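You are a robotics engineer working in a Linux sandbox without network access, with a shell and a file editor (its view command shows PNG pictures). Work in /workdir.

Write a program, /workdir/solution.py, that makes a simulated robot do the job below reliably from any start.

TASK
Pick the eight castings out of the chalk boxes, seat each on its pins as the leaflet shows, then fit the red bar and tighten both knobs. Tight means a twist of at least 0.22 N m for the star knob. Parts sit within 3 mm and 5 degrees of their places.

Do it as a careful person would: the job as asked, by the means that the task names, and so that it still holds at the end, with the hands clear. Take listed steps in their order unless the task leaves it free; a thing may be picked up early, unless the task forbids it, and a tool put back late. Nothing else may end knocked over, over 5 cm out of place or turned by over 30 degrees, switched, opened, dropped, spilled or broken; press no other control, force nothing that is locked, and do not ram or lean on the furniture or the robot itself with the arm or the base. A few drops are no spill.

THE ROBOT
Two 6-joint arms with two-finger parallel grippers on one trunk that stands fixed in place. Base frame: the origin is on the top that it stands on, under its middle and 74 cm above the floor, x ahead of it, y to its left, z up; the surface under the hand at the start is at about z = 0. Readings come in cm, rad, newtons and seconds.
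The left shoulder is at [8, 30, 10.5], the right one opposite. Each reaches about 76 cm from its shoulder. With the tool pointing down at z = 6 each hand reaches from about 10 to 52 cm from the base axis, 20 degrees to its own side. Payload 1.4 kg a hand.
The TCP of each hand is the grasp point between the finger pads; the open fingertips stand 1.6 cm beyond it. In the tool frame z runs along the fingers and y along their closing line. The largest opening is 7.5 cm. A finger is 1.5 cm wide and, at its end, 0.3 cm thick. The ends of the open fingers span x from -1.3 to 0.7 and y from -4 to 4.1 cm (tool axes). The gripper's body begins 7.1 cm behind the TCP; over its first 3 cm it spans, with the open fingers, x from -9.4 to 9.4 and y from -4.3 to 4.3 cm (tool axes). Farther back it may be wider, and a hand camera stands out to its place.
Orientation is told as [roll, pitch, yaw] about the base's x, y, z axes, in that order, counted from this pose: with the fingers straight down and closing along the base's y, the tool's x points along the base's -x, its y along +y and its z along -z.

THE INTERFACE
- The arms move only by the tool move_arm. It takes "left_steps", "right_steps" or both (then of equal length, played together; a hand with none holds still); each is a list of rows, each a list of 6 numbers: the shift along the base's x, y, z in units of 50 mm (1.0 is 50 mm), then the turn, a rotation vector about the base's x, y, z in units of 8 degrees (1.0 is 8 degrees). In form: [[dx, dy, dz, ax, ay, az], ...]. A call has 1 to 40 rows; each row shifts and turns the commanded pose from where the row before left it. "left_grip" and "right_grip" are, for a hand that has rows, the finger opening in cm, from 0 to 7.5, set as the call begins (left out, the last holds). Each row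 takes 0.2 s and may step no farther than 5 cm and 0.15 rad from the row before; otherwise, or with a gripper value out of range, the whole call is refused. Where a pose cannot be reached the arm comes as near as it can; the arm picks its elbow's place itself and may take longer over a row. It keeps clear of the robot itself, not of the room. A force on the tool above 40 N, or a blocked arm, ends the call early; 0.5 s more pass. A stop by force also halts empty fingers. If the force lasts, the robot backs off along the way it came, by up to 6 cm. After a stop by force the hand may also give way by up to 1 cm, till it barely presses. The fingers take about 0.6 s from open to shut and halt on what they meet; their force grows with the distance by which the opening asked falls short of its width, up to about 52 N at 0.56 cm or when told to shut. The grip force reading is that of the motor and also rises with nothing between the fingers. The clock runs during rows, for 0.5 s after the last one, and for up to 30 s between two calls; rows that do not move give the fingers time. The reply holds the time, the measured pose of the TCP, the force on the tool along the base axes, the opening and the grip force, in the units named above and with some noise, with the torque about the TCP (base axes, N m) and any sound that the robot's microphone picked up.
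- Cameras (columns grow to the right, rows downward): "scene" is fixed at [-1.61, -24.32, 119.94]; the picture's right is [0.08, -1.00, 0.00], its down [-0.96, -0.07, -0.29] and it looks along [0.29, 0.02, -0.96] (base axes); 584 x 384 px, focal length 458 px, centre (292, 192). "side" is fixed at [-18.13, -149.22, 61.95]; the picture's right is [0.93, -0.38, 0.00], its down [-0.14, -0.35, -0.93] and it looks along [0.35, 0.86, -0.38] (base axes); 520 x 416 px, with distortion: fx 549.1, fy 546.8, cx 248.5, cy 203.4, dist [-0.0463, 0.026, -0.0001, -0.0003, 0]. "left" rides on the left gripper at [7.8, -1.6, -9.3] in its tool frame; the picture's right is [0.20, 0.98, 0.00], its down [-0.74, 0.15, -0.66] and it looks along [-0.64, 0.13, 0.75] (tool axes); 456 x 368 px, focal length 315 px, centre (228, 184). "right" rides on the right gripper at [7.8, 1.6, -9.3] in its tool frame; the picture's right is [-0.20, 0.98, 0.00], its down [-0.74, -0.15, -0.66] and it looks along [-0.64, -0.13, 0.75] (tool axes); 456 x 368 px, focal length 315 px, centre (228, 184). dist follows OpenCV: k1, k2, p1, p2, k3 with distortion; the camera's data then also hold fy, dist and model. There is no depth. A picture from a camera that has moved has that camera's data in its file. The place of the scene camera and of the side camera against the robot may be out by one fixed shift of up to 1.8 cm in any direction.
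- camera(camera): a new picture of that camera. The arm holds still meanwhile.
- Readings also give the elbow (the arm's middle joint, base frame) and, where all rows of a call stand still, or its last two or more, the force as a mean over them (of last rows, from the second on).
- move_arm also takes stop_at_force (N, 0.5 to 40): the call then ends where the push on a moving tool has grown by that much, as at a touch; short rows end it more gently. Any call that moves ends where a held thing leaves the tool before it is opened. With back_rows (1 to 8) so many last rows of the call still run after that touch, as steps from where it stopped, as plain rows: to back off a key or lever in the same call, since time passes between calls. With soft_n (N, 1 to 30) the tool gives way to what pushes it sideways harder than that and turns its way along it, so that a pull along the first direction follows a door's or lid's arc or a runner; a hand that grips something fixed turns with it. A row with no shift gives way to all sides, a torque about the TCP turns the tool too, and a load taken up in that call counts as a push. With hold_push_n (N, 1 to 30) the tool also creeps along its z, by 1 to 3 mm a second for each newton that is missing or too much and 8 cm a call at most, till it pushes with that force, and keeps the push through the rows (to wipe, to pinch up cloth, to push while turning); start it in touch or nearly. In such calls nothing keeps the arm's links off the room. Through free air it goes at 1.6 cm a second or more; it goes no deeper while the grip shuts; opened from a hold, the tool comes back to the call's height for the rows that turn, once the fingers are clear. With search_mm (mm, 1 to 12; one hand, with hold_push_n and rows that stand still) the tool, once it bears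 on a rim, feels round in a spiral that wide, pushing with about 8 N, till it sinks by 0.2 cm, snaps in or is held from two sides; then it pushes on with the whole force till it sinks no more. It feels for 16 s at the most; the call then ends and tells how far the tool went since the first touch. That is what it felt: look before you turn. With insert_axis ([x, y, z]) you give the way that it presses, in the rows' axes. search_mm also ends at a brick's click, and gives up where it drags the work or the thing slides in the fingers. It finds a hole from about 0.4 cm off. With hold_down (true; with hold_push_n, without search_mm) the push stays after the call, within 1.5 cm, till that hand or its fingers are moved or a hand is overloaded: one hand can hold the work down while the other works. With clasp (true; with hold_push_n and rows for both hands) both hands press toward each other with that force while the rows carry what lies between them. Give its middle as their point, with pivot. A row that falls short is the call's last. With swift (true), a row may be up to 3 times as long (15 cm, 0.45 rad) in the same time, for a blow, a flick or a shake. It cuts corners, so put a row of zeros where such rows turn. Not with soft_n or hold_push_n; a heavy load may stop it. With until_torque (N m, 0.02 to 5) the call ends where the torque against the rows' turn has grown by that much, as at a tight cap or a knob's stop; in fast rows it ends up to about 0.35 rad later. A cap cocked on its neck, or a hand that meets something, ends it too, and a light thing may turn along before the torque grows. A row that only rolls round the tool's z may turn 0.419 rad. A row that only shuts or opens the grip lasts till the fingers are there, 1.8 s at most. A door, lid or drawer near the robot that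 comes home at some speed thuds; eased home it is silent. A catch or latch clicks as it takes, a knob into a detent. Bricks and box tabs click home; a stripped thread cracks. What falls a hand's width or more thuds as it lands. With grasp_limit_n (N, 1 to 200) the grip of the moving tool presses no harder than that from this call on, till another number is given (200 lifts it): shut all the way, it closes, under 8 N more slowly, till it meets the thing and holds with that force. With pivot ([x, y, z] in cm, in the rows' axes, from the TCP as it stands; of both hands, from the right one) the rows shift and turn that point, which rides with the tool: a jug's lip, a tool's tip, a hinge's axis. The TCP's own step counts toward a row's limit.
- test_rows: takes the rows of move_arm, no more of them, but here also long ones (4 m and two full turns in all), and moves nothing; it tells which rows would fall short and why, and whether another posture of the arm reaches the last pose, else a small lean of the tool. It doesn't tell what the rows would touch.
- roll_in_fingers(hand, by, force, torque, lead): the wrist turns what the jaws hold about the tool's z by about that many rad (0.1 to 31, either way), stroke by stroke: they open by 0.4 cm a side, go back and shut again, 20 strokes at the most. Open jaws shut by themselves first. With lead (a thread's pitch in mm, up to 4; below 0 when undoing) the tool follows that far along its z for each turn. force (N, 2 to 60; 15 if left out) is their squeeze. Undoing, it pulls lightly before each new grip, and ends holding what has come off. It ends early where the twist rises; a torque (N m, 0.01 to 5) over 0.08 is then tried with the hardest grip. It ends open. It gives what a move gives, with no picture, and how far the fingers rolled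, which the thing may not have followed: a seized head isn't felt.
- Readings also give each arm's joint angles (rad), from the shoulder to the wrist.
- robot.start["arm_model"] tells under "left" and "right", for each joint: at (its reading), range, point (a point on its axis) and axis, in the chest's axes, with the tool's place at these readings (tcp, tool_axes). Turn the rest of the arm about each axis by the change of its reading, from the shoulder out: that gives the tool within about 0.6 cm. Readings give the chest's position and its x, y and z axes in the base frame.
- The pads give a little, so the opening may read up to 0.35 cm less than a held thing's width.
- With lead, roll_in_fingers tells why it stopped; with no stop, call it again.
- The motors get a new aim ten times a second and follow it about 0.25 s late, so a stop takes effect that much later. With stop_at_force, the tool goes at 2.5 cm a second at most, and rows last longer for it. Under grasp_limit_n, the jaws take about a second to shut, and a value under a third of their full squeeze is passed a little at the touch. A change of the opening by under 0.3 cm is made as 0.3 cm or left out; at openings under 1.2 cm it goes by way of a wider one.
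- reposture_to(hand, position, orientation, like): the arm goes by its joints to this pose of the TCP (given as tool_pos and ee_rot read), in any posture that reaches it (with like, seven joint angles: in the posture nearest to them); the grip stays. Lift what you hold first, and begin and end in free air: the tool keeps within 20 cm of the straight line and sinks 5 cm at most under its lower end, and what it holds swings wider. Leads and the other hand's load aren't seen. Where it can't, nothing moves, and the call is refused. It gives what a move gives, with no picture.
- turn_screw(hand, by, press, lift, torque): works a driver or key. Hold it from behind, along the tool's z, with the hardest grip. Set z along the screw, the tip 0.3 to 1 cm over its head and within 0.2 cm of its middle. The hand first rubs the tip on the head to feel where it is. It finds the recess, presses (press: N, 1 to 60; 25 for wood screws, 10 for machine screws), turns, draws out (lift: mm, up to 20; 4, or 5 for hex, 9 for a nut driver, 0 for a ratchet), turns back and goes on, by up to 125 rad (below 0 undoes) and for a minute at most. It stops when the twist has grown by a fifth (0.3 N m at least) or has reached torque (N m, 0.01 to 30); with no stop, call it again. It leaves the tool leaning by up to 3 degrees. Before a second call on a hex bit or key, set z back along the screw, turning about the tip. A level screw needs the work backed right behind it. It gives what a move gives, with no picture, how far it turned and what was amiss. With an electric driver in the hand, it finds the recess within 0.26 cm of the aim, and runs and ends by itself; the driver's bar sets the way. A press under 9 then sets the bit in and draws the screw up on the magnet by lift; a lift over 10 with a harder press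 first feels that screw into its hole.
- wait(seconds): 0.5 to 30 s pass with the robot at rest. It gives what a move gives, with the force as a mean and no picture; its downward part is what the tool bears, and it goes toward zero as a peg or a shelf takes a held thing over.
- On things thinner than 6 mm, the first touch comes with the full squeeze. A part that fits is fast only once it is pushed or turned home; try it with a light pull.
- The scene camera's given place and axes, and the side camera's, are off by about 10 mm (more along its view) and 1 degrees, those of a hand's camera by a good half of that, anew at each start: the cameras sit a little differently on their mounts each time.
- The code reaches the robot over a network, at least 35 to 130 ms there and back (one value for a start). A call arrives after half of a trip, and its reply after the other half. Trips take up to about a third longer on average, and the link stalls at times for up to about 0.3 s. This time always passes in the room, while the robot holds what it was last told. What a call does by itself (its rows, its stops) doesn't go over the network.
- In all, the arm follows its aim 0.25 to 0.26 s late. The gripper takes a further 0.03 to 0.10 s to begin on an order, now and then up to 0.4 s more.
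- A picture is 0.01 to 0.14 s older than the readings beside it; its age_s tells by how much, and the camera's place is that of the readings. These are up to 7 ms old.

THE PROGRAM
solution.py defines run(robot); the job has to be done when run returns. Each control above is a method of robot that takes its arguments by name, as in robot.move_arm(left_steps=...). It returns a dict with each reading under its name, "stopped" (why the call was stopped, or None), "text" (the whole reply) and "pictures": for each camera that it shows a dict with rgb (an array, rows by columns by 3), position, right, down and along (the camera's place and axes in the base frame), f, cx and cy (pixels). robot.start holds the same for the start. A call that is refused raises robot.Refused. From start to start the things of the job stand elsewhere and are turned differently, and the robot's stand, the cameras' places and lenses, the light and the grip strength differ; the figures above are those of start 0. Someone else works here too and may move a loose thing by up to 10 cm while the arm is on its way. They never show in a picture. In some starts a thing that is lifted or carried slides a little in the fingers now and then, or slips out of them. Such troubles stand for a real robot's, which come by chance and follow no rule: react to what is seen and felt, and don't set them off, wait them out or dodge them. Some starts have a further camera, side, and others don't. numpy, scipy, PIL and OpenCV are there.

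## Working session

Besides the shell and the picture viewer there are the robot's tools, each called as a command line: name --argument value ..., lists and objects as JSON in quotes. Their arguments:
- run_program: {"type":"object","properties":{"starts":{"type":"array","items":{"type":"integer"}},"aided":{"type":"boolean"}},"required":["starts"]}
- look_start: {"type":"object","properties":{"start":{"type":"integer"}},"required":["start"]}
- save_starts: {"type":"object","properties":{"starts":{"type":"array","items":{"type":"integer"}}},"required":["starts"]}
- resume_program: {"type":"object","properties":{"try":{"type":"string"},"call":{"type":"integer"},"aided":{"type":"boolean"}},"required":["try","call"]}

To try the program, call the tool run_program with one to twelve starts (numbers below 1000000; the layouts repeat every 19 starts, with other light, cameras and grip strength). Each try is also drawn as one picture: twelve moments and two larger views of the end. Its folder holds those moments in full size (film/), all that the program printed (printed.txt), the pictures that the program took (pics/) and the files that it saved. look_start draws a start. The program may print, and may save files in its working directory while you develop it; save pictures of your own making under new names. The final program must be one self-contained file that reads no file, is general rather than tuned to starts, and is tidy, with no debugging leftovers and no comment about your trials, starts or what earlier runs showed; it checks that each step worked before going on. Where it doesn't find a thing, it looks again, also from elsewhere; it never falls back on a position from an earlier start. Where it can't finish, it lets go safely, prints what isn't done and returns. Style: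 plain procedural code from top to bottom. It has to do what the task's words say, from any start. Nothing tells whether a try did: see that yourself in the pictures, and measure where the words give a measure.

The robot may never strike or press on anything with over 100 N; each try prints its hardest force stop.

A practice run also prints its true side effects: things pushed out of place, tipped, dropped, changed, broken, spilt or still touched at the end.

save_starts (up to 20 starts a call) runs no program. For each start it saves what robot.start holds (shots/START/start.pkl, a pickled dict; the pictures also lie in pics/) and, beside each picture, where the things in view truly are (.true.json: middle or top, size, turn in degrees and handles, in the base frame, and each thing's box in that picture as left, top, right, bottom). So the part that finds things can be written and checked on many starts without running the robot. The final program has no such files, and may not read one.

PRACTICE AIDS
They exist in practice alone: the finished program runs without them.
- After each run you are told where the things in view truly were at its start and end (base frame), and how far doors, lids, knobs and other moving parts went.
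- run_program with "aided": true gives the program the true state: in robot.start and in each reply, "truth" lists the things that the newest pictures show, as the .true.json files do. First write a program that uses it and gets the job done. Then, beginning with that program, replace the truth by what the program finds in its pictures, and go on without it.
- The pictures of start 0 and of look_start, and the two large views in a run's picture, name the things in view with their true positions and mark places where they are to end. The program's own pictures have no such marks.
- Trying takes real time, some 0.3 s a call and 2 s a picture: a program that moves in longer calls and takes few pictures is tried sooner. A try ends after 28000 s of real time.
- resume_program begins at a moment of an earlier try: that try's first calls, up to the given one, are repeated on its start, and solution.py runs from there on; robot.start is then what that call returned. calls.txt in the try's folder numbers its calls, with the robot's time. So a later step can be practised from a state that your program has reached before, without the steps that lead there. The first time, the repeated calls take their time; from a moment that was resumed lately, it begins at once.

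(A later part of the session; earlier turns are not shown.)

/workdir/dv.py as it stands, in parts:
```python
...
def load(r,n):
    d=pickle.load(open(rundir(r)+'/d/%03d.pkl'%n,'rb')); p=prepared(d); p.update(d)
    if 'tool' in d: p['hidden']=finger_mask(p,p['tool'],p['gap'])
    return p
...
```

```bash
cd /workdir; cat t_foot.py; cat hooks.py | head -120; sed -n 360,372p runs/025_start280/calls.txt | cut -c1-200
```

```text
import sol,t7,sys,time
from sol import *
np.set_printoptions(precision=2,suppress=True,linewidth=170)
sol.note_bare_table=lambda *a:None; sol.scene_picture=lambda job:None
job=t7.getjob('runs/024_start166/d/job_146.pkl'); job['jig']=jig_model(); job['body']=body_model()
def at(name,x,y,yaw):
    m=job['models'][name]
    if m['kind']!='casting': return flat(x,y,yaw*DEG)
    b=m['bosses']; mid=((b[:,:2]+b[:,2:3]).max(0)+(b[:,:2]-b[:,2:3]).min(0))/2
    return flat(x,y,(yaw+90)*DEG)@shift(*-mid)
def tell(name):
    p=plan_move(job,name,ferry=False) or plan_move(job,name,LEAST_SPARE,ferry=False) or plan_move(job,name) or plan_move(job,name,LEAST_SPARE)
    if p: return 'move'
    plans=[p for p in (plan_righting(job,s,name,[]) for s in SIDES) if p]
    if not plans: return 'NONE'
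    r=min(plans,key=lambda p:p['cost']); g=job['places'][name]@r['grip']@r['skew']
    return 'right %s tcp %s z %s w %.1f cost %.1f stand %d'%(r['side'],g[:3,3],g[:3,2],r['width'],r['cost'],tilt_of(r['stand'])/DEG)
if __name__=='__main__':
    n='far caliper bracket'; print(job['places'][n][:2,3],at(n,16.2,-36.1,6)[:2,3],job['done'])
    job['places'][n]=at(n,13.3,-35.8,-14); print(apply(job['places'][n],at_height(job['models'][n]['bosses'][:,:2],0))); print(tell(n))
    rng=np.random.default_rng(int(sys.argv[1])); keep=dict(job['places']); keep.pop(n); k=0
    while k<int(sys.argv[2]):
        name=rng.choice(list(NESTS)+['left knob']); r,a=rng.uniform(7,15),rng.uniform(-1.7,1.7); T=at(name,6+r*np.cos(a),-30+r*np.sin(a),rng.uniform(0,360))
        job['places']={m:U for m,U in keep.items() if m!=name}; draw_maps(job); P=apply(T,job['models'][name]['relief'][::7])
        if clearance(job['close map'],T[None],job['models'][name]['relief'][::7]*[1,1,0])[0]<-.1 or (abs(P[:,:2]-[6,-30])<FOOT_PLATE).all(1).any(): continue
        k+=1; job['places'][name]=T; print(name,'r %.1f a %.0f'%(r,a/DEG),tell(name),flush=True)
# development only: wraps the functions of sol.py with tracing
import pickle as _pk, time as _tm, os as _os, traceback as _tb
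np.set_printoptions(precision=2,suppress=True,linewidth=200)
_S=dict(n=0,t=0.,pic=0,depth=0,calls=0,job=None)
_os.makedirs('d',exist_ok=True)
_out=open('log.txt','w')
def _p(*a): print('%4d %6.1f'%(_S['calls'],_S['t']),'  '*_S['depth']+' '.join(str(x) for x in a),flush=True,file=_out)
def _fmt(x):
    if isinstance(x,np.ndarray) and x.shape==(4,4): return '<%.2f %.2f %.2f yaw %.1f tilt %.1f>'%(*x[:3,3],yaw_of(x if x[2,2]>0 else x@DOWN)/DEG,tilt_of(x if x[2,2]>0 else x@DOWN)/DEG)
    if isinstance(x,dict):
        if 'robot' in x or 'shade' in x: return ''
        if 'command' in x: return x['side']
        if 'relief' in x: return x['name']
        return '{'+' '.join('%s=%s'%(k,_fmt(v)) for k,v in x.items() if k not in('covariance','good'))+'}'
    if isinstance(x,(float,np.floating)): return '%.2f'%x
    if isinstance(x,list): return ''
    if isinstance(x,tuple): return '('+' '.join(_fmt(v) for v in x)+')'
    if isinstance(x,np.ndarray): return str(x).replace('\n','') if x.size<12 else ''
    return str(x)
def _trace(name,enter=True):
    f=globals().get(name)
    if f is None: return
    def g(*a,**k):
        if enter: _p(name,*[_fmt(x) for x in a]); _S['depth']+=1
        try: r=f(*a,**k)
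        finally:
            if enter: _S['depth']-=1
        if r is not None or not enter: _p('=>' if enter else name,_fmt(r))
        return r
    globals()[name]=g
class _Robot:
    def __init__(s,r): s.r=r; s.start=r.start; s.Refused=r.Refused
    def __getattr__(s,n):
        f=getattr(s.r,n)
        def g(**k):
            r=f(**k); _S['calls']+=1
            if 'time_s' in r: _S['t']=r['time_s']
            if r.get('stopped'): _p('STOPPED',r['stopped'])
            if n not in('move_arm','camera'): _p(n)
            elif n=='move_arm':
                ex=[l for l in r['text'].split('\n') if l and not l.startswith(('left_','right_','time_s','chest','left joints','right joints','stops so far'))]
                if ex: _p('TEXT',' | '.join(ex)[:400])
            _S['last']=r
            if 'truth' in r and n=='camera': _S['truth']=r['truth']
            return r
        return g
_drive=drive
def drive(job,arm,path,rest=2,touching=False,**k):
    q0=arm['q'].copy(); r=_drive(job,arm,path,rest,touching,**k); s=arm['side']
    e=tool_of(job,arm)[:3,3]-pose_at(job['belief'],s,path[-1])[:3,3]
    _p('drive',s[0],len(path),'err',e,'dq',np.degrees(arm['q']-path[-1]),'F',_S['last'][s+'_wrist_force'],'Mz',_S['last'][s+'_torque'][2],'gap',arm['gap'])
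    _S.setdefault('moves',[]).append((s,q0,np.array(path),arm['q'].copy(),arm['command'].copy(),touching))
    return r
_look=look
def look(job,arm):
    p=_look(job,arm); _S['pic']+=1; p['n']=_S['pic']; _p('look #%d'%p['n'],_fmt(p['tool']))
    _pk.dump({k:v for k,v in p.items() if k not in('colour','shade','red','blue','hidden')}|dict(belief=job['belief'].copy(),mount=arm['mount'],places=dict(job['places']),call=_S['calls']),open('d/%03d.pkl'%p['n'],'wb'))
    return p
_scene=scene_picture
def scene_picture(job):
    p=_scene(job); _S['pic']+=1; p['n']=_S['pic']; _p('scene #%d'%p['n'])
    _pk.dump({k:v for k,v in p.items() if k not in('colour','shade','red','blue')}|dict(belief=job['belief'].copy()),open('d/%03d.pkl'%p['n'],'wb'))
    return p
_mn=match_near
def match_near(pic,model,T,*a,**k):
    f=_mn(pic,model,T,*a,**k); d=untwist(inv(T)@f['pose'])
    if f['match']>.5 or a[0]!=.25:
        _p('match',_fmt(model),'%.2f seen %.2f'%(f['match'],f['seen']),'d',np.degrees(d[:3]),d[3:])
    with open('d/fits.pkl','ab') as o: _pk.dump((pic.get('n'),model['name'],inv(pic['pose'])@T,inv(pic['pose'])@f['pose'],f['match']),o)
    return f
_learn=learn
def learn(job,pic,place,fit):
    d=untwist(inv(place(job['belief']))@fit['pose']); r=_learn(job,pic,place,fit)
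    if place is jig_of: _p('jig n',fit['count'],'%.2f'%fit['match'],np.degrees(d[:3]),d[3:])
    return r
_sv=survey
def survey(job,pic):
    _sv(job,pic); _p('survey',{n:_fmt(T) for n,T in job['places'].items() if n not in job['sure']},'leaflet',_fmt(job['leaflet']))
_cal=calibrate
def calibrate(job,arm,n):
    r=_cal(job,arm,n); _p('calibrated',r,job['belief'][:4],np.degrees(job['belief'][ARM_AT[arm['side']]]),untwist(inv(arm['given_mount'])@arm['mount'])); return r
_pm=plan_move
def plan_move(job,name,*a,**k):
    r=_pm(job,name,*a,**k); m=job['models'][name]
    _p('plan',name,_fmt(job['places'][name]),_fmt(r),'' if r is None else 'lean %d cost %.1f'%(m['leans'][r['grip']]/DEG,m['costs'][r['grip']])); return r
_sf=set_fingers
def set_fingers(job,arm,opening,*a,**k):
    _sf(job,arm,opening,*a,**k); _p('fingers %.1f'%opening,'gap',arm['gap'],'force',_S['last'][arm['side']+'_grasp_force'])
_TN={'far steering arm':'left-hand steering arm','far hub carrier':'right-hand hub carrier','drop link':'drop link','far caliper bracket':'right-hand caliper bracket','near caliper bracket':'left-hand caliper bracket','wishbone':'wishbone','near steering arm':'right-hand steering arm','near hub carrier':'left-hand hub carrier','bar':'keeper bar','red bar':'keeper bar','knob':'star knob','left knob':'star knob','right knob':'star knob'}
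def _true(m): return ' '.join('%s y%d t%d'%(t['centre'],t['yaw'],t['tilt']) for t in _S.get('truth',[]) if t['name']==_TN[m['name']])
_ch=check_hold
def check_hold(job,arm,pic):
    h=arm['held']; r=_ch(job,arm,pic); d=untwist(arm['held']@inv(h)); _p('hold',r,np.degrees(d[:3]),d[3:],'TRUE',_true(arm['thing'])); return r
_ip=check_off
def check_off(job,arm,name):
    r=_ip(job,arm,name); _p('TRUE',_true(job['models'][name])); return r
_lc=locate
def locate(job,model,pics,target):
    r=_lc(job,model,pics,target); _p('pics',pics[0].get('n'),'found',borne_out(job,model,pics,r),apply(r,(model['relief'].max(0)+model['relief'].min(0))/2),int(tilt_of(r)/DEG),'TRUE',_true(model))
    with open('d/located.pkl','ab') as o: _pk.dump(dict(name=model['name'],pics=[p.get('n') for p in pics],T=r,target=target,places=dict(job['places']),done=set(job['done']),belief=job['belief'].copy(),leaflet=job['leaflet'],bare=job['bare'].copy(),truth=_S.get('truth'),call=_S['calls']),o)
    return r
def _checkpoint(name):
    f=globals().get(name)
    if f is None: return
    def g(job,*a,**k):
        _pk.dump({x:v for x,v in job.items() if x not in('robot','models','outlines','jig','body','close map','wide map')},open('d/job_%d.pkl'%_S['calls'],'wb'))
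        _p('CHECKPOINT',name,*[_fmt(x) for x in a]); return f(job,*a,**k)
    globals()[name]=g
for _n in ('find','pick','seat','set_down','line_up','recognise','lower','start_thread','draw_tight','check_bar_end','view_bar_end','check_off','tighten','note_setback','take','let_go','recover','set_upright','locate','plan_righting'): _trace(_n)
for _n in ('load_casting','install'): _checkpoint(_n)
def resumed(robot,path):
    job=new_job.__wrapped__(robot,path) if hasattr(new_job,'__wrapped__') else None
    return job
def load_job(robot,path):
    saved=_pk.load(open(path,'rb')); global new_arm
    keep=new_arm; new_arm=lambda start,side: saved['arms'][side]
    job=new_job(robot); new_arm=keep; job.update(saved); [(a.setdefault('in_step',True),a.setdefault('barred',False)) for a in job['arms'].values()]; draw_maps(job); _S['calls']=int(path.split('_')[-1][:-4]); return job
_run=run
def run(robot):
    t=_tm.time()
360 803.4 s move_arm
361 803.5 s camera
362 806.2 s move_arm
363 806.3 s camera
364 809.7 s move_arm
365 818.3 s move_arm
366 824.3 s move_arm
367 824.4 s camera
368 832.0 s move_arm
```

```bash
cd /workdir; ls runs/026_start280/pics/*.png | wc -l; python - <<'E'
import cv2,glob,numpy as np
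fs=sorted(glob.glob('runs/026_start280/pics/*.png'))
print([f.split('/')[-1] for f in fs][-16:])
ims=[cv2.resize(cv2.imread(f),(456,368)) for f in fs[-13:-1]]
cv2.imwrite('v/m.png',np.vstack([np.hstack(ims[i:i+4]) for i in (0,4,8)]))
E
```

```text
72
['557_right.png', '559_right.png', '561_right.png', '565_left.png', '566_scene.png', '569_right.png', '582_left.png', '584_left.png', '590_right.png', '592_right.png', '594_right.png', '597_right.png', '601_left.png', '603_left.png', '605_left.png', '606_scene.png']
```

View /workdir/v/m.png

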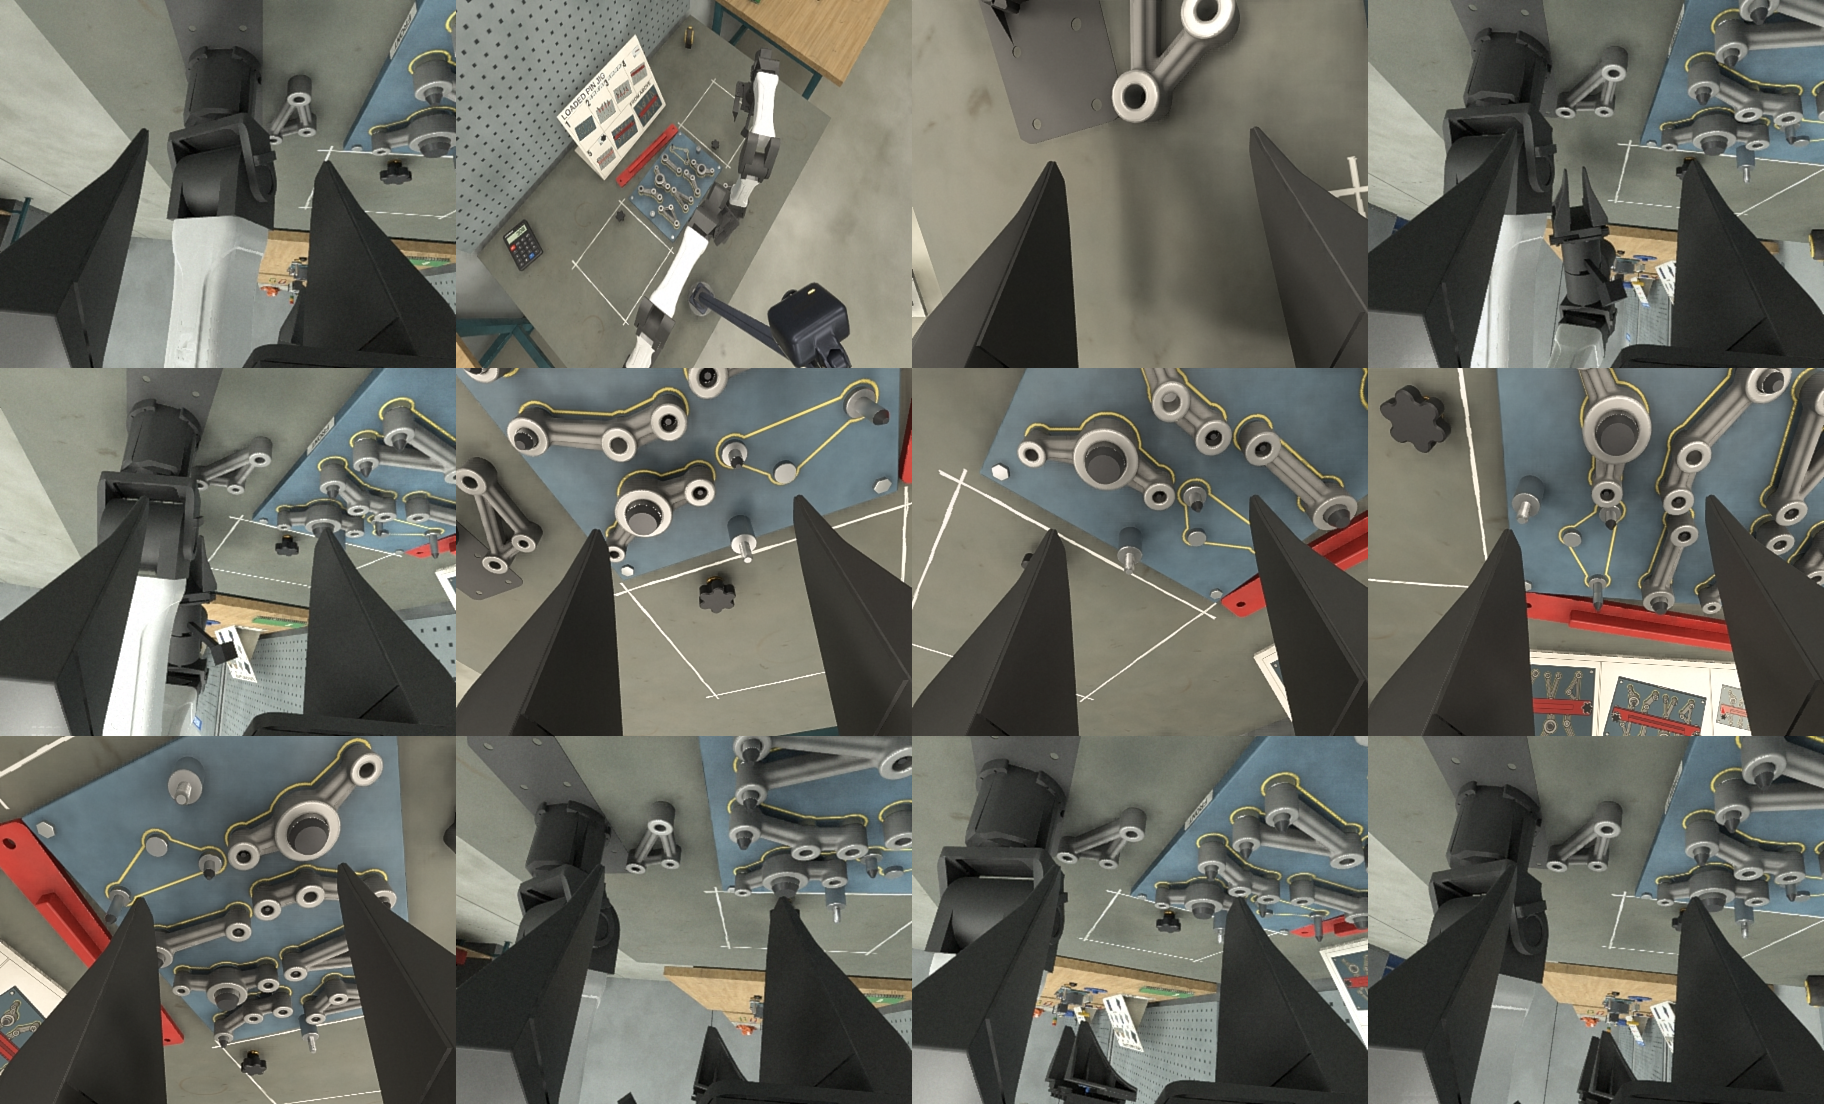

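```bash
cd /workdir; python - <<'E'
import json,glob,numpy as np
for f in sorted(glob.glob('runs/025_start280/pics/*.json'))[:70]:
    d=json.load(open(f))
    p=np.array(d['position']); a=np.array(d['along'])
    t=p+a*(-p[2]/a[2])
    print(f.split('/')[-1],np.round(p,1),np.round(t[:2],1))
E
sed -n 120,175p runs/025_start280/calls.txt | cut -c1-60 | paste - - - -
```

```text
000_left.json [32.3 27.8 20.9] [50.1 31.3]
000_right.json [ 11.  -61.1  21.1] [ 28.4 -64.9]
000_scene.json [  4.5  11.2 110.6] [ 32.7 -23.8]
000_side.json [  56.4 -112.7   49.2] [ 23.9 -27.5]
007_scene.json [  4.5  11.2 110.6] [ 32.7 -23.8]
011_left.json [22.6 -3.2 13.7] [ 42.7 -30.8]
014_left.json [38.7  4.4 18.4] [ 29.2 -27.2]
016_left.json [18.8 -7.2 19.2] [ 58.7 -43.1]
021_right.json [ 19.8 -25.7  24. ] [ 40.2 -25.4]
023_right.json [23.5 -5.1 23.7] [ 30.2 -24.6]
026_right.json [ 33.2 -45.   24. ] [ 40.4 -25.8]
028_right.json [ 24.  -17.6  23.9] [ 44.3 -17.9]
031_right.json [ 16.  -33.6  23.9] [ 36.3 -33.9]
034_right.json [ 46.3 -54.6  14.5] [ 35.7 -84. ]
035_scene.json [  4.5  11.2 110.6] [ 32.7 -23.8]
037_right.json [ 27.1 -63.4  13. ] [ 44.4 -73.6]
041_right.json [ 27.9 -63.2  11.3] [ 43.5 -72.7]
050_right.json [  3.8 -53.7  13.6] [ 22.2 -52.2]
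059_right.json [ 26.9 -50.2  18.9] [  9.6 -53.1]
061_right.json [ 25.3 -50.1  14.4] [  8.  -53.4]
063_right.json [ 25.1 -50.6  12.2] [ 10.1 -53.4]
071_right.json [ 29.8 -16.7  16.6] [ 49.7 -10.2]
075_right.json [ 29.8 -16.4  15.6] [ 48.7 -10.9]
077_right.json [ 29.9 -16.5  16. ] [ 49.4 -11. ]
085_right.json [ 29.2 -16.7  16.6] [ 49.1 -11.1]
089_left.json [19.9  2.4 19. ] [31.7 -9.6]
093_right.json [20.1  4.5 14. ] [32.2 -8. ]
096_right.json [20.4  4.3 12.5] [31.5 -6.8]
103_right.json [ 31.5 -12.6  16.6] [ 45.  -29.7]
107_right.json [ 31.  -13.8  15.4] [ 46.  -28.3]
110_right.json [ 30.9 -13.8  15.5] [ 45.8 -28.3]
118_right.json [ 30.  -13.   16.1] [ 45.5 -28.3]
121_left.json [30.6 18.3 19.2] [47.7 16.3]
122_scene.json [  4.5  11.2 110.6] [ 32.7 -23.8]
124_left.json [37.8 25.2 14.6] [43.2 10.3]
127_left.json [38.  24.8 12.8] [42.9 11.6]
134_left.json [14.3 -1.4 13.4] [28.6  6.2]
142_right.json [11.5  2.8 18.8] [30.1  5.6]
144_right.json [12.4  3.2 14. ] [30.3  6.4]
147_right.json [12.3  3.1 12. ] [28.2  6. ]
153_right.json [ 28.  -26.7  16.7] [ 48.9 -30.7]
156_right.json [ 28.2 -26.8  15.4] [ 47.6 -30.5]
164_right.json [ 27.4 -26.9  16. ] [ 47.1 -30.6]
170_left.json [ 9.1 -6.5 20.2] [ 27.3 -61.9]
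171_scene.json [  4.5  11.2 110.6] [ 32.7 -23.8]
174_right.json [ 18.5 -32.2  16.8] [  9.5 -52.5]
176_right.json [ 17.8 -32.1  14.5] [  9.9 -49.9]
190_right.json [ 34.6 -33.5  23.3] [ 21.1 -51.3]
192_right.json [ 23.1 -32.4  22.9] [ 30.9 -54.3]
194_right.json [ 16.2 -41.8  23.8] [ 37.6 -47.5]
196_right.json [ 20.9 -52.6  24.6] [ 34.4 -38.9]
199_right.json [ 49.6 -34.3  18.5] [ 37.  -69.4]
201_right.json [ 37.3 -38.   20.7] [ 48.  -65.4]
203_right.json [ 28.7 -50.6  21.7] [ 56.  -56.3]
205_right.json [ 30.1 -63.9  19.4] [ 54.4 -46.2]
208_right.json [ 52.5 -47.   18.7] [ 38.3 -56.8]
213_scene.json [  4.5  11.2 110.6] [ 32.7 -23.8]
216_scene.json [  4.5  11.2 110.6] [ 32.7 -23.8]
219_scene.json [  4.5  11.2 110.6] [ 32.7 -23.8]
221_right.json [  5.8 -53.9  24.8] [ -2.6 -87.5]
223_right.json [ 16.4 -54.   24.7] [ 22.5 -87.6]
225_right.json [ 26.6 -52.9  21. ] [ 47.  -88.5]
227_right.json [ 38.8 -53.8  17.8] [ 82.4 -99.9]
229_right.json [ 15.1 -40.3  24.4] [-10.1 -65.8]
232_right.json [ 16.7 -35.8  24.4] [ 21.3 -70.1]
234_right.json [ 24.5 -41.5  24.7] [ 48.8 -66.2]
236_right.json [ 37.2 -42.1  21.1] [ 73.7 -65.8]
241_left.json [10.4 -6.2 19.4] [  4.1 -55.9]
244_right.json [ 2.9 -8.1 19.5] [16.2 -5.1]
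245_scene.json [  4.5  11.2 110.6] [ 32.7 -23.8]
120 285.9 s camera	121 287.8 s move_arm	122 287.8 s camera	123 288.9 s move_arm
124 290.6 s move_arm	125 291.6 s move_arm	126 293.8 s move_arm	127 298.6 s move_arm
128 298.7 s camera	129 300.5 s move_arm	130 301.9 s move_arm	131 302.0 s camera
132 304.2 s move_arm	133 306.2 s move_arm	134 308.0 s move_arm	135 308.9 s move_arm
136 311.3 s move_arm	137 312.3 s move_arm	138 312.3 s camera	139 313.5 s move_arm
140 317.3 s move_arm	141 326.0 s move_arm	142 328.3 s move_arm	143 328.4 s camera
144 329.1 s camera	145 336.6 s move_arm	146 340.2 s move_arm	147 340.2 s camera
148 342.3 s move_arm	149 342.3 s camera	150 343.4 s move_arm	151 345.8 s move_arm
152 346.8 s move_arm	153 349.0 s move_arm	154 353.6 s move_arm	155 354.6 s move_arm
156 357.0 s move_arm	157 358.7 s move_arm	158 363.9 s move_arm	159 364.7 s reposture_to
160 365.5 s move_arm	161 365.6 s camera	162 368.7 s move_arm	163 368.8 s camera
164 372.0 s move_arm	165 372.1 s camera	166 375.2 s move_arm	167 375.3 s camera
168 391.3 s move_arm	169 391.4 s camera	170 394.6 s move_arm	171 394.7 s camera
172 398.1 s move_arm	173 398.1 s camera	174 401.3 s move_arm	175 401.4 s camera
```

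```bash
cd /workdir; cat t7.py | head -40; ls runs/026_start280/d | tail -30; ls runs | tail -30
```

```text
from sol import *
import pickle,glob
np.set_printoptions(precision=2,suppress=True,linewidth=200)
def getjob(path):
    import sol
    saved=pickle.load(open(path,'rb')); sol.new_arm=lambda start,side: saved['arms'][side]
    class R: start=None
    job=new_job(R); job.update(saved); draw_maps(job); return job
if __name__=='__main__':
    job=getjob('runs/007_start7/d/job_28.pkl'); name='far steering arm'; m=job['models'][name]
    draw_maps(job,name); print(job['places'][name])
    for s in SIDES:
        t=table_costs(job,s,m,job['places'][name]); f=nest_costs(job,s,m)[0]
        print(s,np.isfinite(t).sum(),np.isfinite(f).sum(),np.flatnonzero(np.isfinite(f)),np.flatnonzero(np.isfinite(t)))
    print(len(free_spots(job,m)))
    from vis import save
    save('a',(np.dstack([job['bare']*200,job['wide map'].clip(0,5)*50,job['bare']*200]))[::-1,::-1].astype(np.uint8))
046.pkl
047.pkl
048.pkl
049.pkl
050.pkl
051.pkl
052.pkl
053.pkl
054.pkl
055.pkl
056.pkl
057.pkl
058.pkl
059.pkl
060.pkl
061.pkl
062.pkl
063.pkl
064.pkl
065.pkl
066.pkl
067.pkl
068.pkl
069.pkl
070.pkl
fits.pkl
job_29.pkl
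job_68.pkl
located.pkl
moves.pkl
023_start152
023_start153
023_start154
023_start155
023_start156
024_start157
024_start158
024_start159
024_start160
024_start161
024_start162
024_start163
024_start164
024_start165
024_start166
024_start167
024_start168
025_start278
025_start279
025_start280
025_start281
025_start282
025_start283
025_start284
025_start285
025_start286
025_start287
025_start288
025_start289
026_start280
```

```bash
cd /workdir; python - <<'E'
import cv2,glob,numpy as np
d='runs/025_start280/pics/'
fs=['000_scene','007_scene','035_scene','122_scene','170_left','171_scene','174_right','176_right','190_right','192_right','213_scene','241_left']
ims=[cv2.resize(cv2.imread(d+f+'.png'),(456,368)) for f in fs]
for i,f in zip(ims,fs): cv2.putText(i,f,(5,20),0,.6,(0,255,255),2)
cv2.imwrite('v/m.png',np.vstack([np.hstack(ims[i:i+4]) for i in (0,4,8)]))
E
```

```text
(no output)
```

View /workdir/v/m.png

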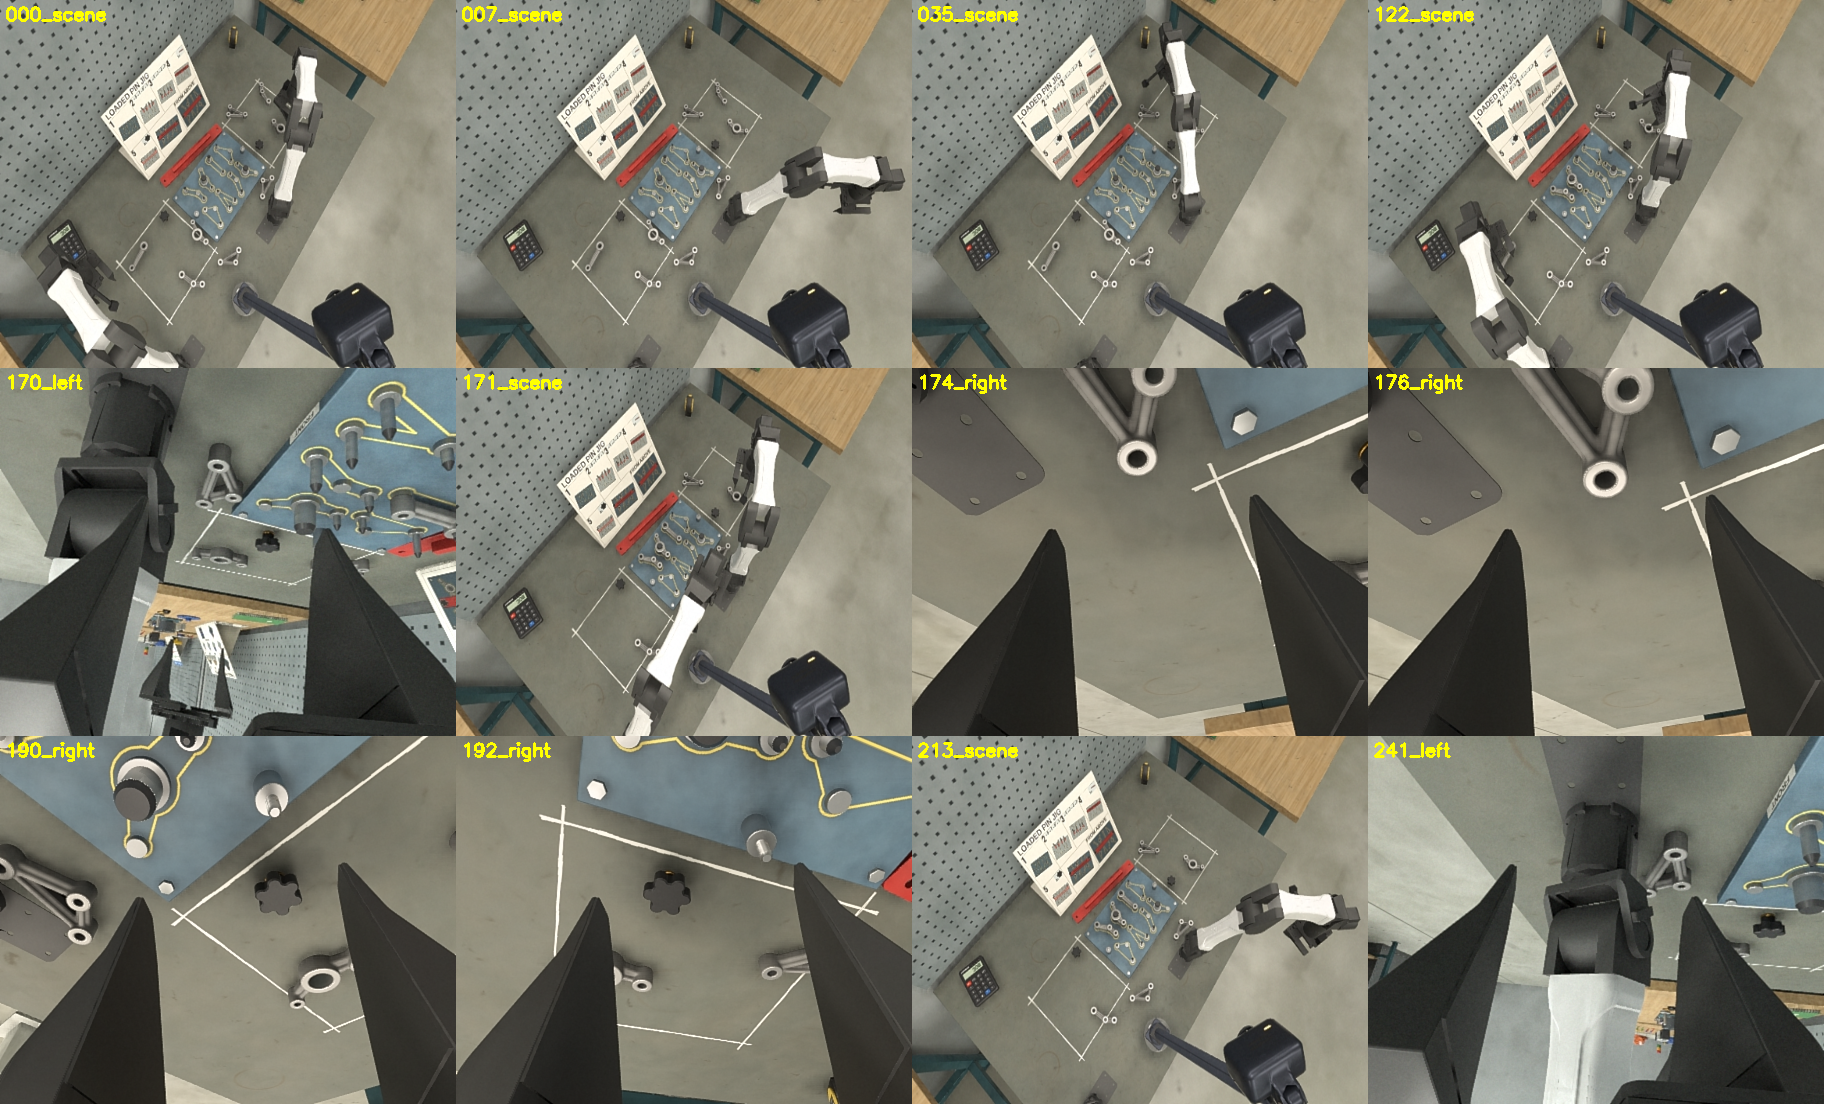

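```bash
cd /workdir; sed -n 1,135p src/30_models.py
```

```text
# ---------------------------------------------------------------- models of the things

def casting_shape(name):
    """Bosses, webs and nest of a casting, about the middle of its underside."""
    shape, hand, row, y = NESTS[name]
    bosses = np.array(SHAPES[shape]["bosses"], float) * [1, hand, 1, 1]
    middle = bosses[:, :2].mean(0)
    bosses[:, :2] -= middle
    grips = [(x - middle[0], hand * y - middle[1], hand * angle * DEG + half, width, cost)
             for x, y, angles, width, cost in GRIPS[shape] for angle in angles for half in (0, np.pi)]
    return dict(SHAPES[shape], name=name, bosses=bosses, grips=grips,
                nest=flat(row * ROW_X, y, np.pi * (row < 0), PAD_TOP) @ shift(*middle))


def prism(circles, foot, top, step=0.2):
    """The convex solid round these circles (x, y, radius): outline points, their normals, and its two heights."""
    circles, ring = np.array(circles, float), spokes(72)[np.arange(73) % 72]
    outer = circles[(ring @ circles[:, :2].T + circles[:, 2]).argmax(1)]
    line = outer[:, :2] + outer[:, 2:] * ring
    length = np.r_[0, np.cumsum(norm(np.diff(line, axis=0), axis=1))]
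    stops = np.linspace(0, length[-1], int(length[-1] / step), endpoint=False)
    columns = np.stack([np.interp(stops, length, column) for column in np.c_[line, ring].T], 1)
    return columns[:, :2], columns[:, 2:], foot, top


def solid(prisms):
    """A thing made of these prisms, with points all over it and its outermost points."""
    points = []
    for xy, normals, foot, top in prisms:
        inner = grid_of(*[(half, MAP_CELL / 2) for half in np.ptp(xy, axis=0) / 2]) + (xy.max(0) + xy.min(0)) / 2
        inner = inner[(inner @ normals.T <= (xy * normals).sum(1)).all(1)]
        points += [at_height(inner, foot), at_height(inner, top)]
        points += [at_height(xy, z) for z in np.linspace(foot, top, int((top - foot) / 0.2) + 2)]
    points = np.concatenate(points)
    ways = grid_of(*[(1, 0.25)] * 3)
    corners = [np.concatenate([at_height(xy[(spokes(24) @ xy.T).argmax(1)], z) for z in heights])
               for xy, _, *heights in prisms]
    return dict(prisms=prisms, relief=points, corners=np.array(corners), middle=points.mean(0), spread=points.var(0),
                hull=points[np.unique((ways @ points.T).argmax(1))])


def casting_model(name):
    model = casting_shape(name)
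    bosses, ring = model["bosses"], spokes(RING_POINTS)
    rims = [level_edges(np.r_[b[:2] + ring * (b[3] + RIM_IN), b[:2] + ring * (b[2] - RIM_OUT)],
                        CASTING_HEIGHT - RIM_Z, np.r_[ring, -ring]) for b in bosses]
    prisms = [prism([b[:3]], 0.0, CASTING_HEIGHT) for b in bosses]
    for i, j, half_i, half_j in model["webs"]:
        prisms += [prism([(*bosses[i, :2], half_i), (*bosses[j, :2], half_j)], 0.0, WEB_HEIGHT),
                   prism([(*bosses[i, :2], WEB_RIB[0]), (*bosses[j, :2], WEB_RIB[0])], WEB_HEIGHT, WEB_RIB[1])]
    table = grip_table(model["grips"], 0.35)
    if name == "wishbone":
        # Fingers that lean toward the wide end of the fork squeeze it out of the jaws.
        wedged = ~table["rough"] & (table["grips"][:, 0, 0] < 0)
        table["costs"][wedged] += np.where(table["leans"][wedged] > 20 * DEG, np.inf, 0.5)
    lines = [(x, y, 0.7, yaw, width) for x, y, yaw, width, _ in model["grips"]]
    lines += [(x, y, 0.7, k * 15 * DEG, 2 * radius) for x, y, radius, _ in bosses for k in range(24)]
    return dict(model, kind="casting", channel="shade", rims=np.concatenate(rims), weight=0.15, turns=1, lines=lines,
                marks=at_height(bosses[model["pinned"], :2], 0.0), entry=PIN_TOP - PAD_TOP, **solid(prisms), **table)


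def bar_model():
    corners = grid_of((1, 2), (1, 2))
    prisms = [prism(at_height(corners * np.subtract(BAR_HALF, 0.6), 0.6), 0.0, BAR_THICK),
              prism(at_height(corners * np.subtract(RIB_HALF, 0.1), 0.1), BAR_THICK, RIB_TOP, 0.3)]
    grips = [(0.0, 0.0, yaw, 2 * RIB_HALF[1], 0.0) for yaw in (0, np.pi)]
    lines = [(0, 0, z, yaw, 2 * half[1]) for z, half in ((1.8, RIB_HALF), (0.4, BAR_HALF)) for yaw in (0, np.pi)]
    return dict(name="red bar", kind="bar", channel="red", polarity=-1, weight=1.0, turns=2, lines=lines,
                nest=flat(0, 0, np.pi / 2, POST_TOP), marks=np.array([(-STUD_Y, 0, 0), (STUD_Y, 0, 0)]),
                entry=STUD_TOP - POST_TOP, **solid(prisms), **grip_table(grips, BAR_THICK + 0.4))


def knob_model(name, way):
    star = [(0, 0, STAR_CORE)] + [(*LOBE_OUT * lobe, LOBE_RADIUS) for lobe in spokes(6)]
    prisms = [prism([circle], STAR_FOOT + 0.05, KNOB_HEIGHT - 0.05, 0.14) for circle in star]
    prisms.append(prism([(0, 0, KNOB_HUB)], 0.1, STAR_FOOT))
    width = 2 * (LOBE_OUT * np.sin(60 * DEG) + LOBE_RADIUS)
    grips = [(0.0, 0.0, (60 * k + off) * DEG, across, cost) for k in range(6) for off, across, cost in
             ((0, width, 0.0), (15, 3.8, ROUGH_GRIP), (30, 3.8, 3 * ROUGH_GRIP), (45, 3.8, ROUGH_GRIP))]
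    lines = [(0, 0, z, k * 15 * DEG, across) for k in range(24) for z, across in ((2.1, 3.65), (0.7, 2 * KNOB_HUB))]
    return dict(name=name, kind="knob", channel="shade", polarity=1, weight=0.0, turns=24, lines=lines,
                nest=flat(0, way * STUD_Y, 0, POST_TOP + BAR_THICK), marks=np.zeros((1, 3)),
                entry=STUD_TOP - POST_TOP - BAR_THICK, **solid(prisms), **grip_table(grips, 1.0, 0.55))


def grip_table(grips, floor, beyond=0.0):
    """Each grip at each lean, as the tool's pose on the thing, with the fingertips at height floor.

    Leaning fingers reach past the grip's middle, by beyond times the sine of their lean.
    """
    table = []
    for x, y, yaw, width, cost in grips:
        for lean in LEANS:
            pose = flat(x, y, yaw) @ shift(beyond * np.sin(lean)) @ turn(y=-lean) @ DOWN
            pose = pose @ shift(0.25 * np.sin(3 * lean), 0, -0.85)
            lowest = apply(pose, [(-0.55, 0, TIP), (0.6, 0, TIP)])[:, 2].min()
            table.append((shift(z=floor - lowest) @ pose, width, lean, cost >= ROUGH_GRIP,
                          cost + ((lean - 6 * DEG) / 0.35) ** 2))
    columns = dict(zip(("grips", "widths", "leans", "rough", "costs"), map(np.array, zip(*table))))
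    return dict(columns, setbacks={side: np.zeros(len(table)) for side in SIDES})


def cover(pic, model, T):
    """1 where a thing at this pose would show in the picture."""
    mask = np.zeros(pic["shade"].shape, np.uint8)
    corners = apply(inv(pic["pose"]) @ T, model["corners"])
    pixels = (corners[..., :2] / np.maximum(corners[..., 2:], 0.1) * pic["f"] + [pic["cx"], pic["cy"]]) * 8 - 4
    for outline, ahead in zip(pixels.astype(np.int32), corners[..., 2] > 1.5):
        if ahead.any():
            cv2.fillConvexPoly(mask, cv2.convexHull(outline[ahead]), 1, shift=3)
    return mask


def silhouette(model, pic, T):
    """The edge model of the outline that a thing at this pose shows to the camera, as if darker than all behind it."""
    eye, edges = apply(inv(T), pic["pose"][:3, 3]), []
    for xy, normals, foot, top in model["prisms"]:
        facing = ((eye[:2] - xy) * normals).sum(1) > 0
        for z, shown in ((top, eye[2] > top), (foot, eye[2] < foot)):
            rim = level_edges(xy, z, normals)
            rim[:, 2, 2] += 0.02 if z == top else -0.02
            edges.append(rim[facing != shown])
        heights = np.arange(foot + 0.1, top, 0.2)
        for k in np.flatnonzero(facing != np.roll(facing, 1)):
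            points = at_height(np.tile(xy[k], (len(heights), 1)), heights)
            edges.append(edge_points(points, np.array([0, 0, 1.0]), at_height(normals[k], 0.0)))
    edges = np.concatenate(edges)
    uv, normal = edge_pixels(pic, T, edges)
    covered = sample(cover(pic, model, T).astype(np.float32), (uv + 2.5 * normal)[None])[0]
    return edges[(covered < 0.3) | ~in_sight(pic, uv)]


def edges_of(model, pic, T):
```

```bash
cd /workdir; grep -av " match \| jig n" runs/026_start280/log.txt | awk '$1>=106 && $1<=120' | cut -c1-260 | head -40; cat ed.py
```

```text
 106 1131.2   look #41 <8.08 -17.84 15.33 yaw -108.8 tilt 29.7>
 106 1131.2   recognise   far caliper bracket [  2.  -36.    1.5] 17
 106 1131.2   => True
 106 1131.2 => True
 106 1131.2 plan far caliper bracket <10.67 -36.47 0.04 yaw 73.3 tilt 0.0> None 
 106 1131.2 plan far caliper bracket <10.67 -36.47 0.04 yaw 73.3 tilt 0.0> None 
 107 1131.2 scene #42
 107 1131.2 plan_righting  left far caliper bracket 
 107 1131.2 plan_righting  right far caliper bracket 
 107 1131.2 => {side=right grip=<-3.80 0.97 2.30 yaw 165.0 tilt 0.0> skew=<0.00 0.27 0.05 yaw 0.0 tilt 20.0> width=2.20 cost=18.18 stand=<30.94 -54.20 0.00 yaw 45.0 tilt 0.0>}
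 107 1131.2 set_upright  far caliper bracket {side=right grip=<-3.80 0.97 2.30 yaw 165.0 tilt 0.0> skew=<0.00 0.27 0.05 yaw 0.0 tilt 20.0> width=2.20 cost=18.18 stand=<30.94 -54.20 0.00 yaw 45.0 tilt 0.0>}
 108 1141.7   drive l 24 err [ 0.01 -0.18 -0.02] dq [-0.37 -0.53  0.6  -0.28  0.36  0.32] F [2.6, 2.4, 1.6] Mz 0.03 gap 7.46
 109 1144.7   TEXT right hand out of reach, approached as far as the arm can: row 12 (row 12: the arm would meet the robot's body; short by 1.0 cm and 0.052 rad)
 109 1144.7   drive r 12 err [ 0.77 -0.98  0.79] dq [ 0.64  0.48 -2.83  0.24  1.59  4.14] F [2.7, -2.7, 1.2] Mz 0.02 gap 7.48
 109 1144.7 find  far caliper bracket
 109 1144.7   plan far caliper bracket <10.67 -36.47 0.04 yaw 73.3 tilt 0.0> None 
 110 1152.4   drive l 24 err [ 0.25 -0.24  0.03] dq [ 0.21  0.48 -0.7   0.02  0.15 -0.22] F [0.2, 3.4, -1.2] Mz -0.05 gap 7.46
 111 1152.4   look #43 <9.64 -17.15 15.79 yaw -86.0 tilt 30.3>
 111 1152.4   recognise   far caliper bracket [ 10.67 -36.47   1.54] 12
 111 1152.4   => False
 112 1154.5   drive l 3 err [ 0.24  0.08 -0.1 ] dq [ 0.29  0.3  -0.33  0.47  0.02 -0.04] F [0.6, -5.1, 1.6] Mz -0.04 gap 7.46
 113 1154.5   look #44 <9.61 -16.83 15.64 yaw -85.7 tilt 29.6>
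 113 1154.5   recognise   far caliper bracket [ 10.67 -36.47   1.54] 17
 113 1154.5   => False
 113 1154.5   recover  far caliper bracket <10.67 -36.47 0.04 yaw 73.3 tilt 0.0> 0.00
 114 1157.4     drive l 6 err [ 0.01  0.09 -0.15] dq [ 0.02 -0.31  0.81 -0.43 -0.   -0.21] F [-1.5, 5.5, -3.6] Mz 0.09 gap 7.46
 115 1157.4     look #45 <14.53 -17.10 16.55 yaw -101.1 tilt 30.1>
 116 1159.9     drive l 6 err [-0.24 -0.1   0.09] dq [-0.28  0.49 -0.98  0.64  0.08  0.55] F [1.3, -6.2, 2.6] Mz -0.03 gap 7.46
 117 1159.9     look #46 <9.14 -17.01 16.78 yaw -85.7 tilt 29.9>
 117 1159.9     locate  far caliper bracket  [ 10.67 -36.47   2.5 ]
 117 1159.9       pics 45 found False [ 14.87 -51.18   5.79] 100 TRUE 
 117 1159.9     => <14.66 -52.17 6.35 yaw 107.2 tilt 79.4>
 117 1159.9   => False
 119 1179.0   drive l 34 err [ 0.32 -0.14 -0.25] dq [ 0.06  0.11  0.38  0.44 -0.32  0.83] F [1.6, 0.8, 1.0] Mz -0.01 gap 7.46
 120 1183.6   drive r 17 err [ 0.21  0.47 -0.23] dq [ 0.04 -1.08  1.97 -0.57 -1.23 -1.43] F [2.6, 2.6, -1.0] Mz -0.01 gap 7.48
def sub(p,*pairs):
    p='/workdir/src/'+p; s=open(p).read()
    for a,b in zip(pairs[::2],pairs[1::2]):
        assert a in s,(p,a); s=s.replace(a,b)
    open(p,'w').write(s)
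def func(p,name,new):
    import re
    p='/workdir/src/'+p; s=open(p).read()
    m=re.search(r'^def %s\(.*?(?=^def |^# -----|\Z)'%name,s,re.S|re.M); assert m,(p,name)
    tail=s[m.end():]
    s=s[:m.start()]+(new.strip('\n')+('\n\n\n' if tail else '\n') if new else '')+tail
    open(p,'w').write(s)
```

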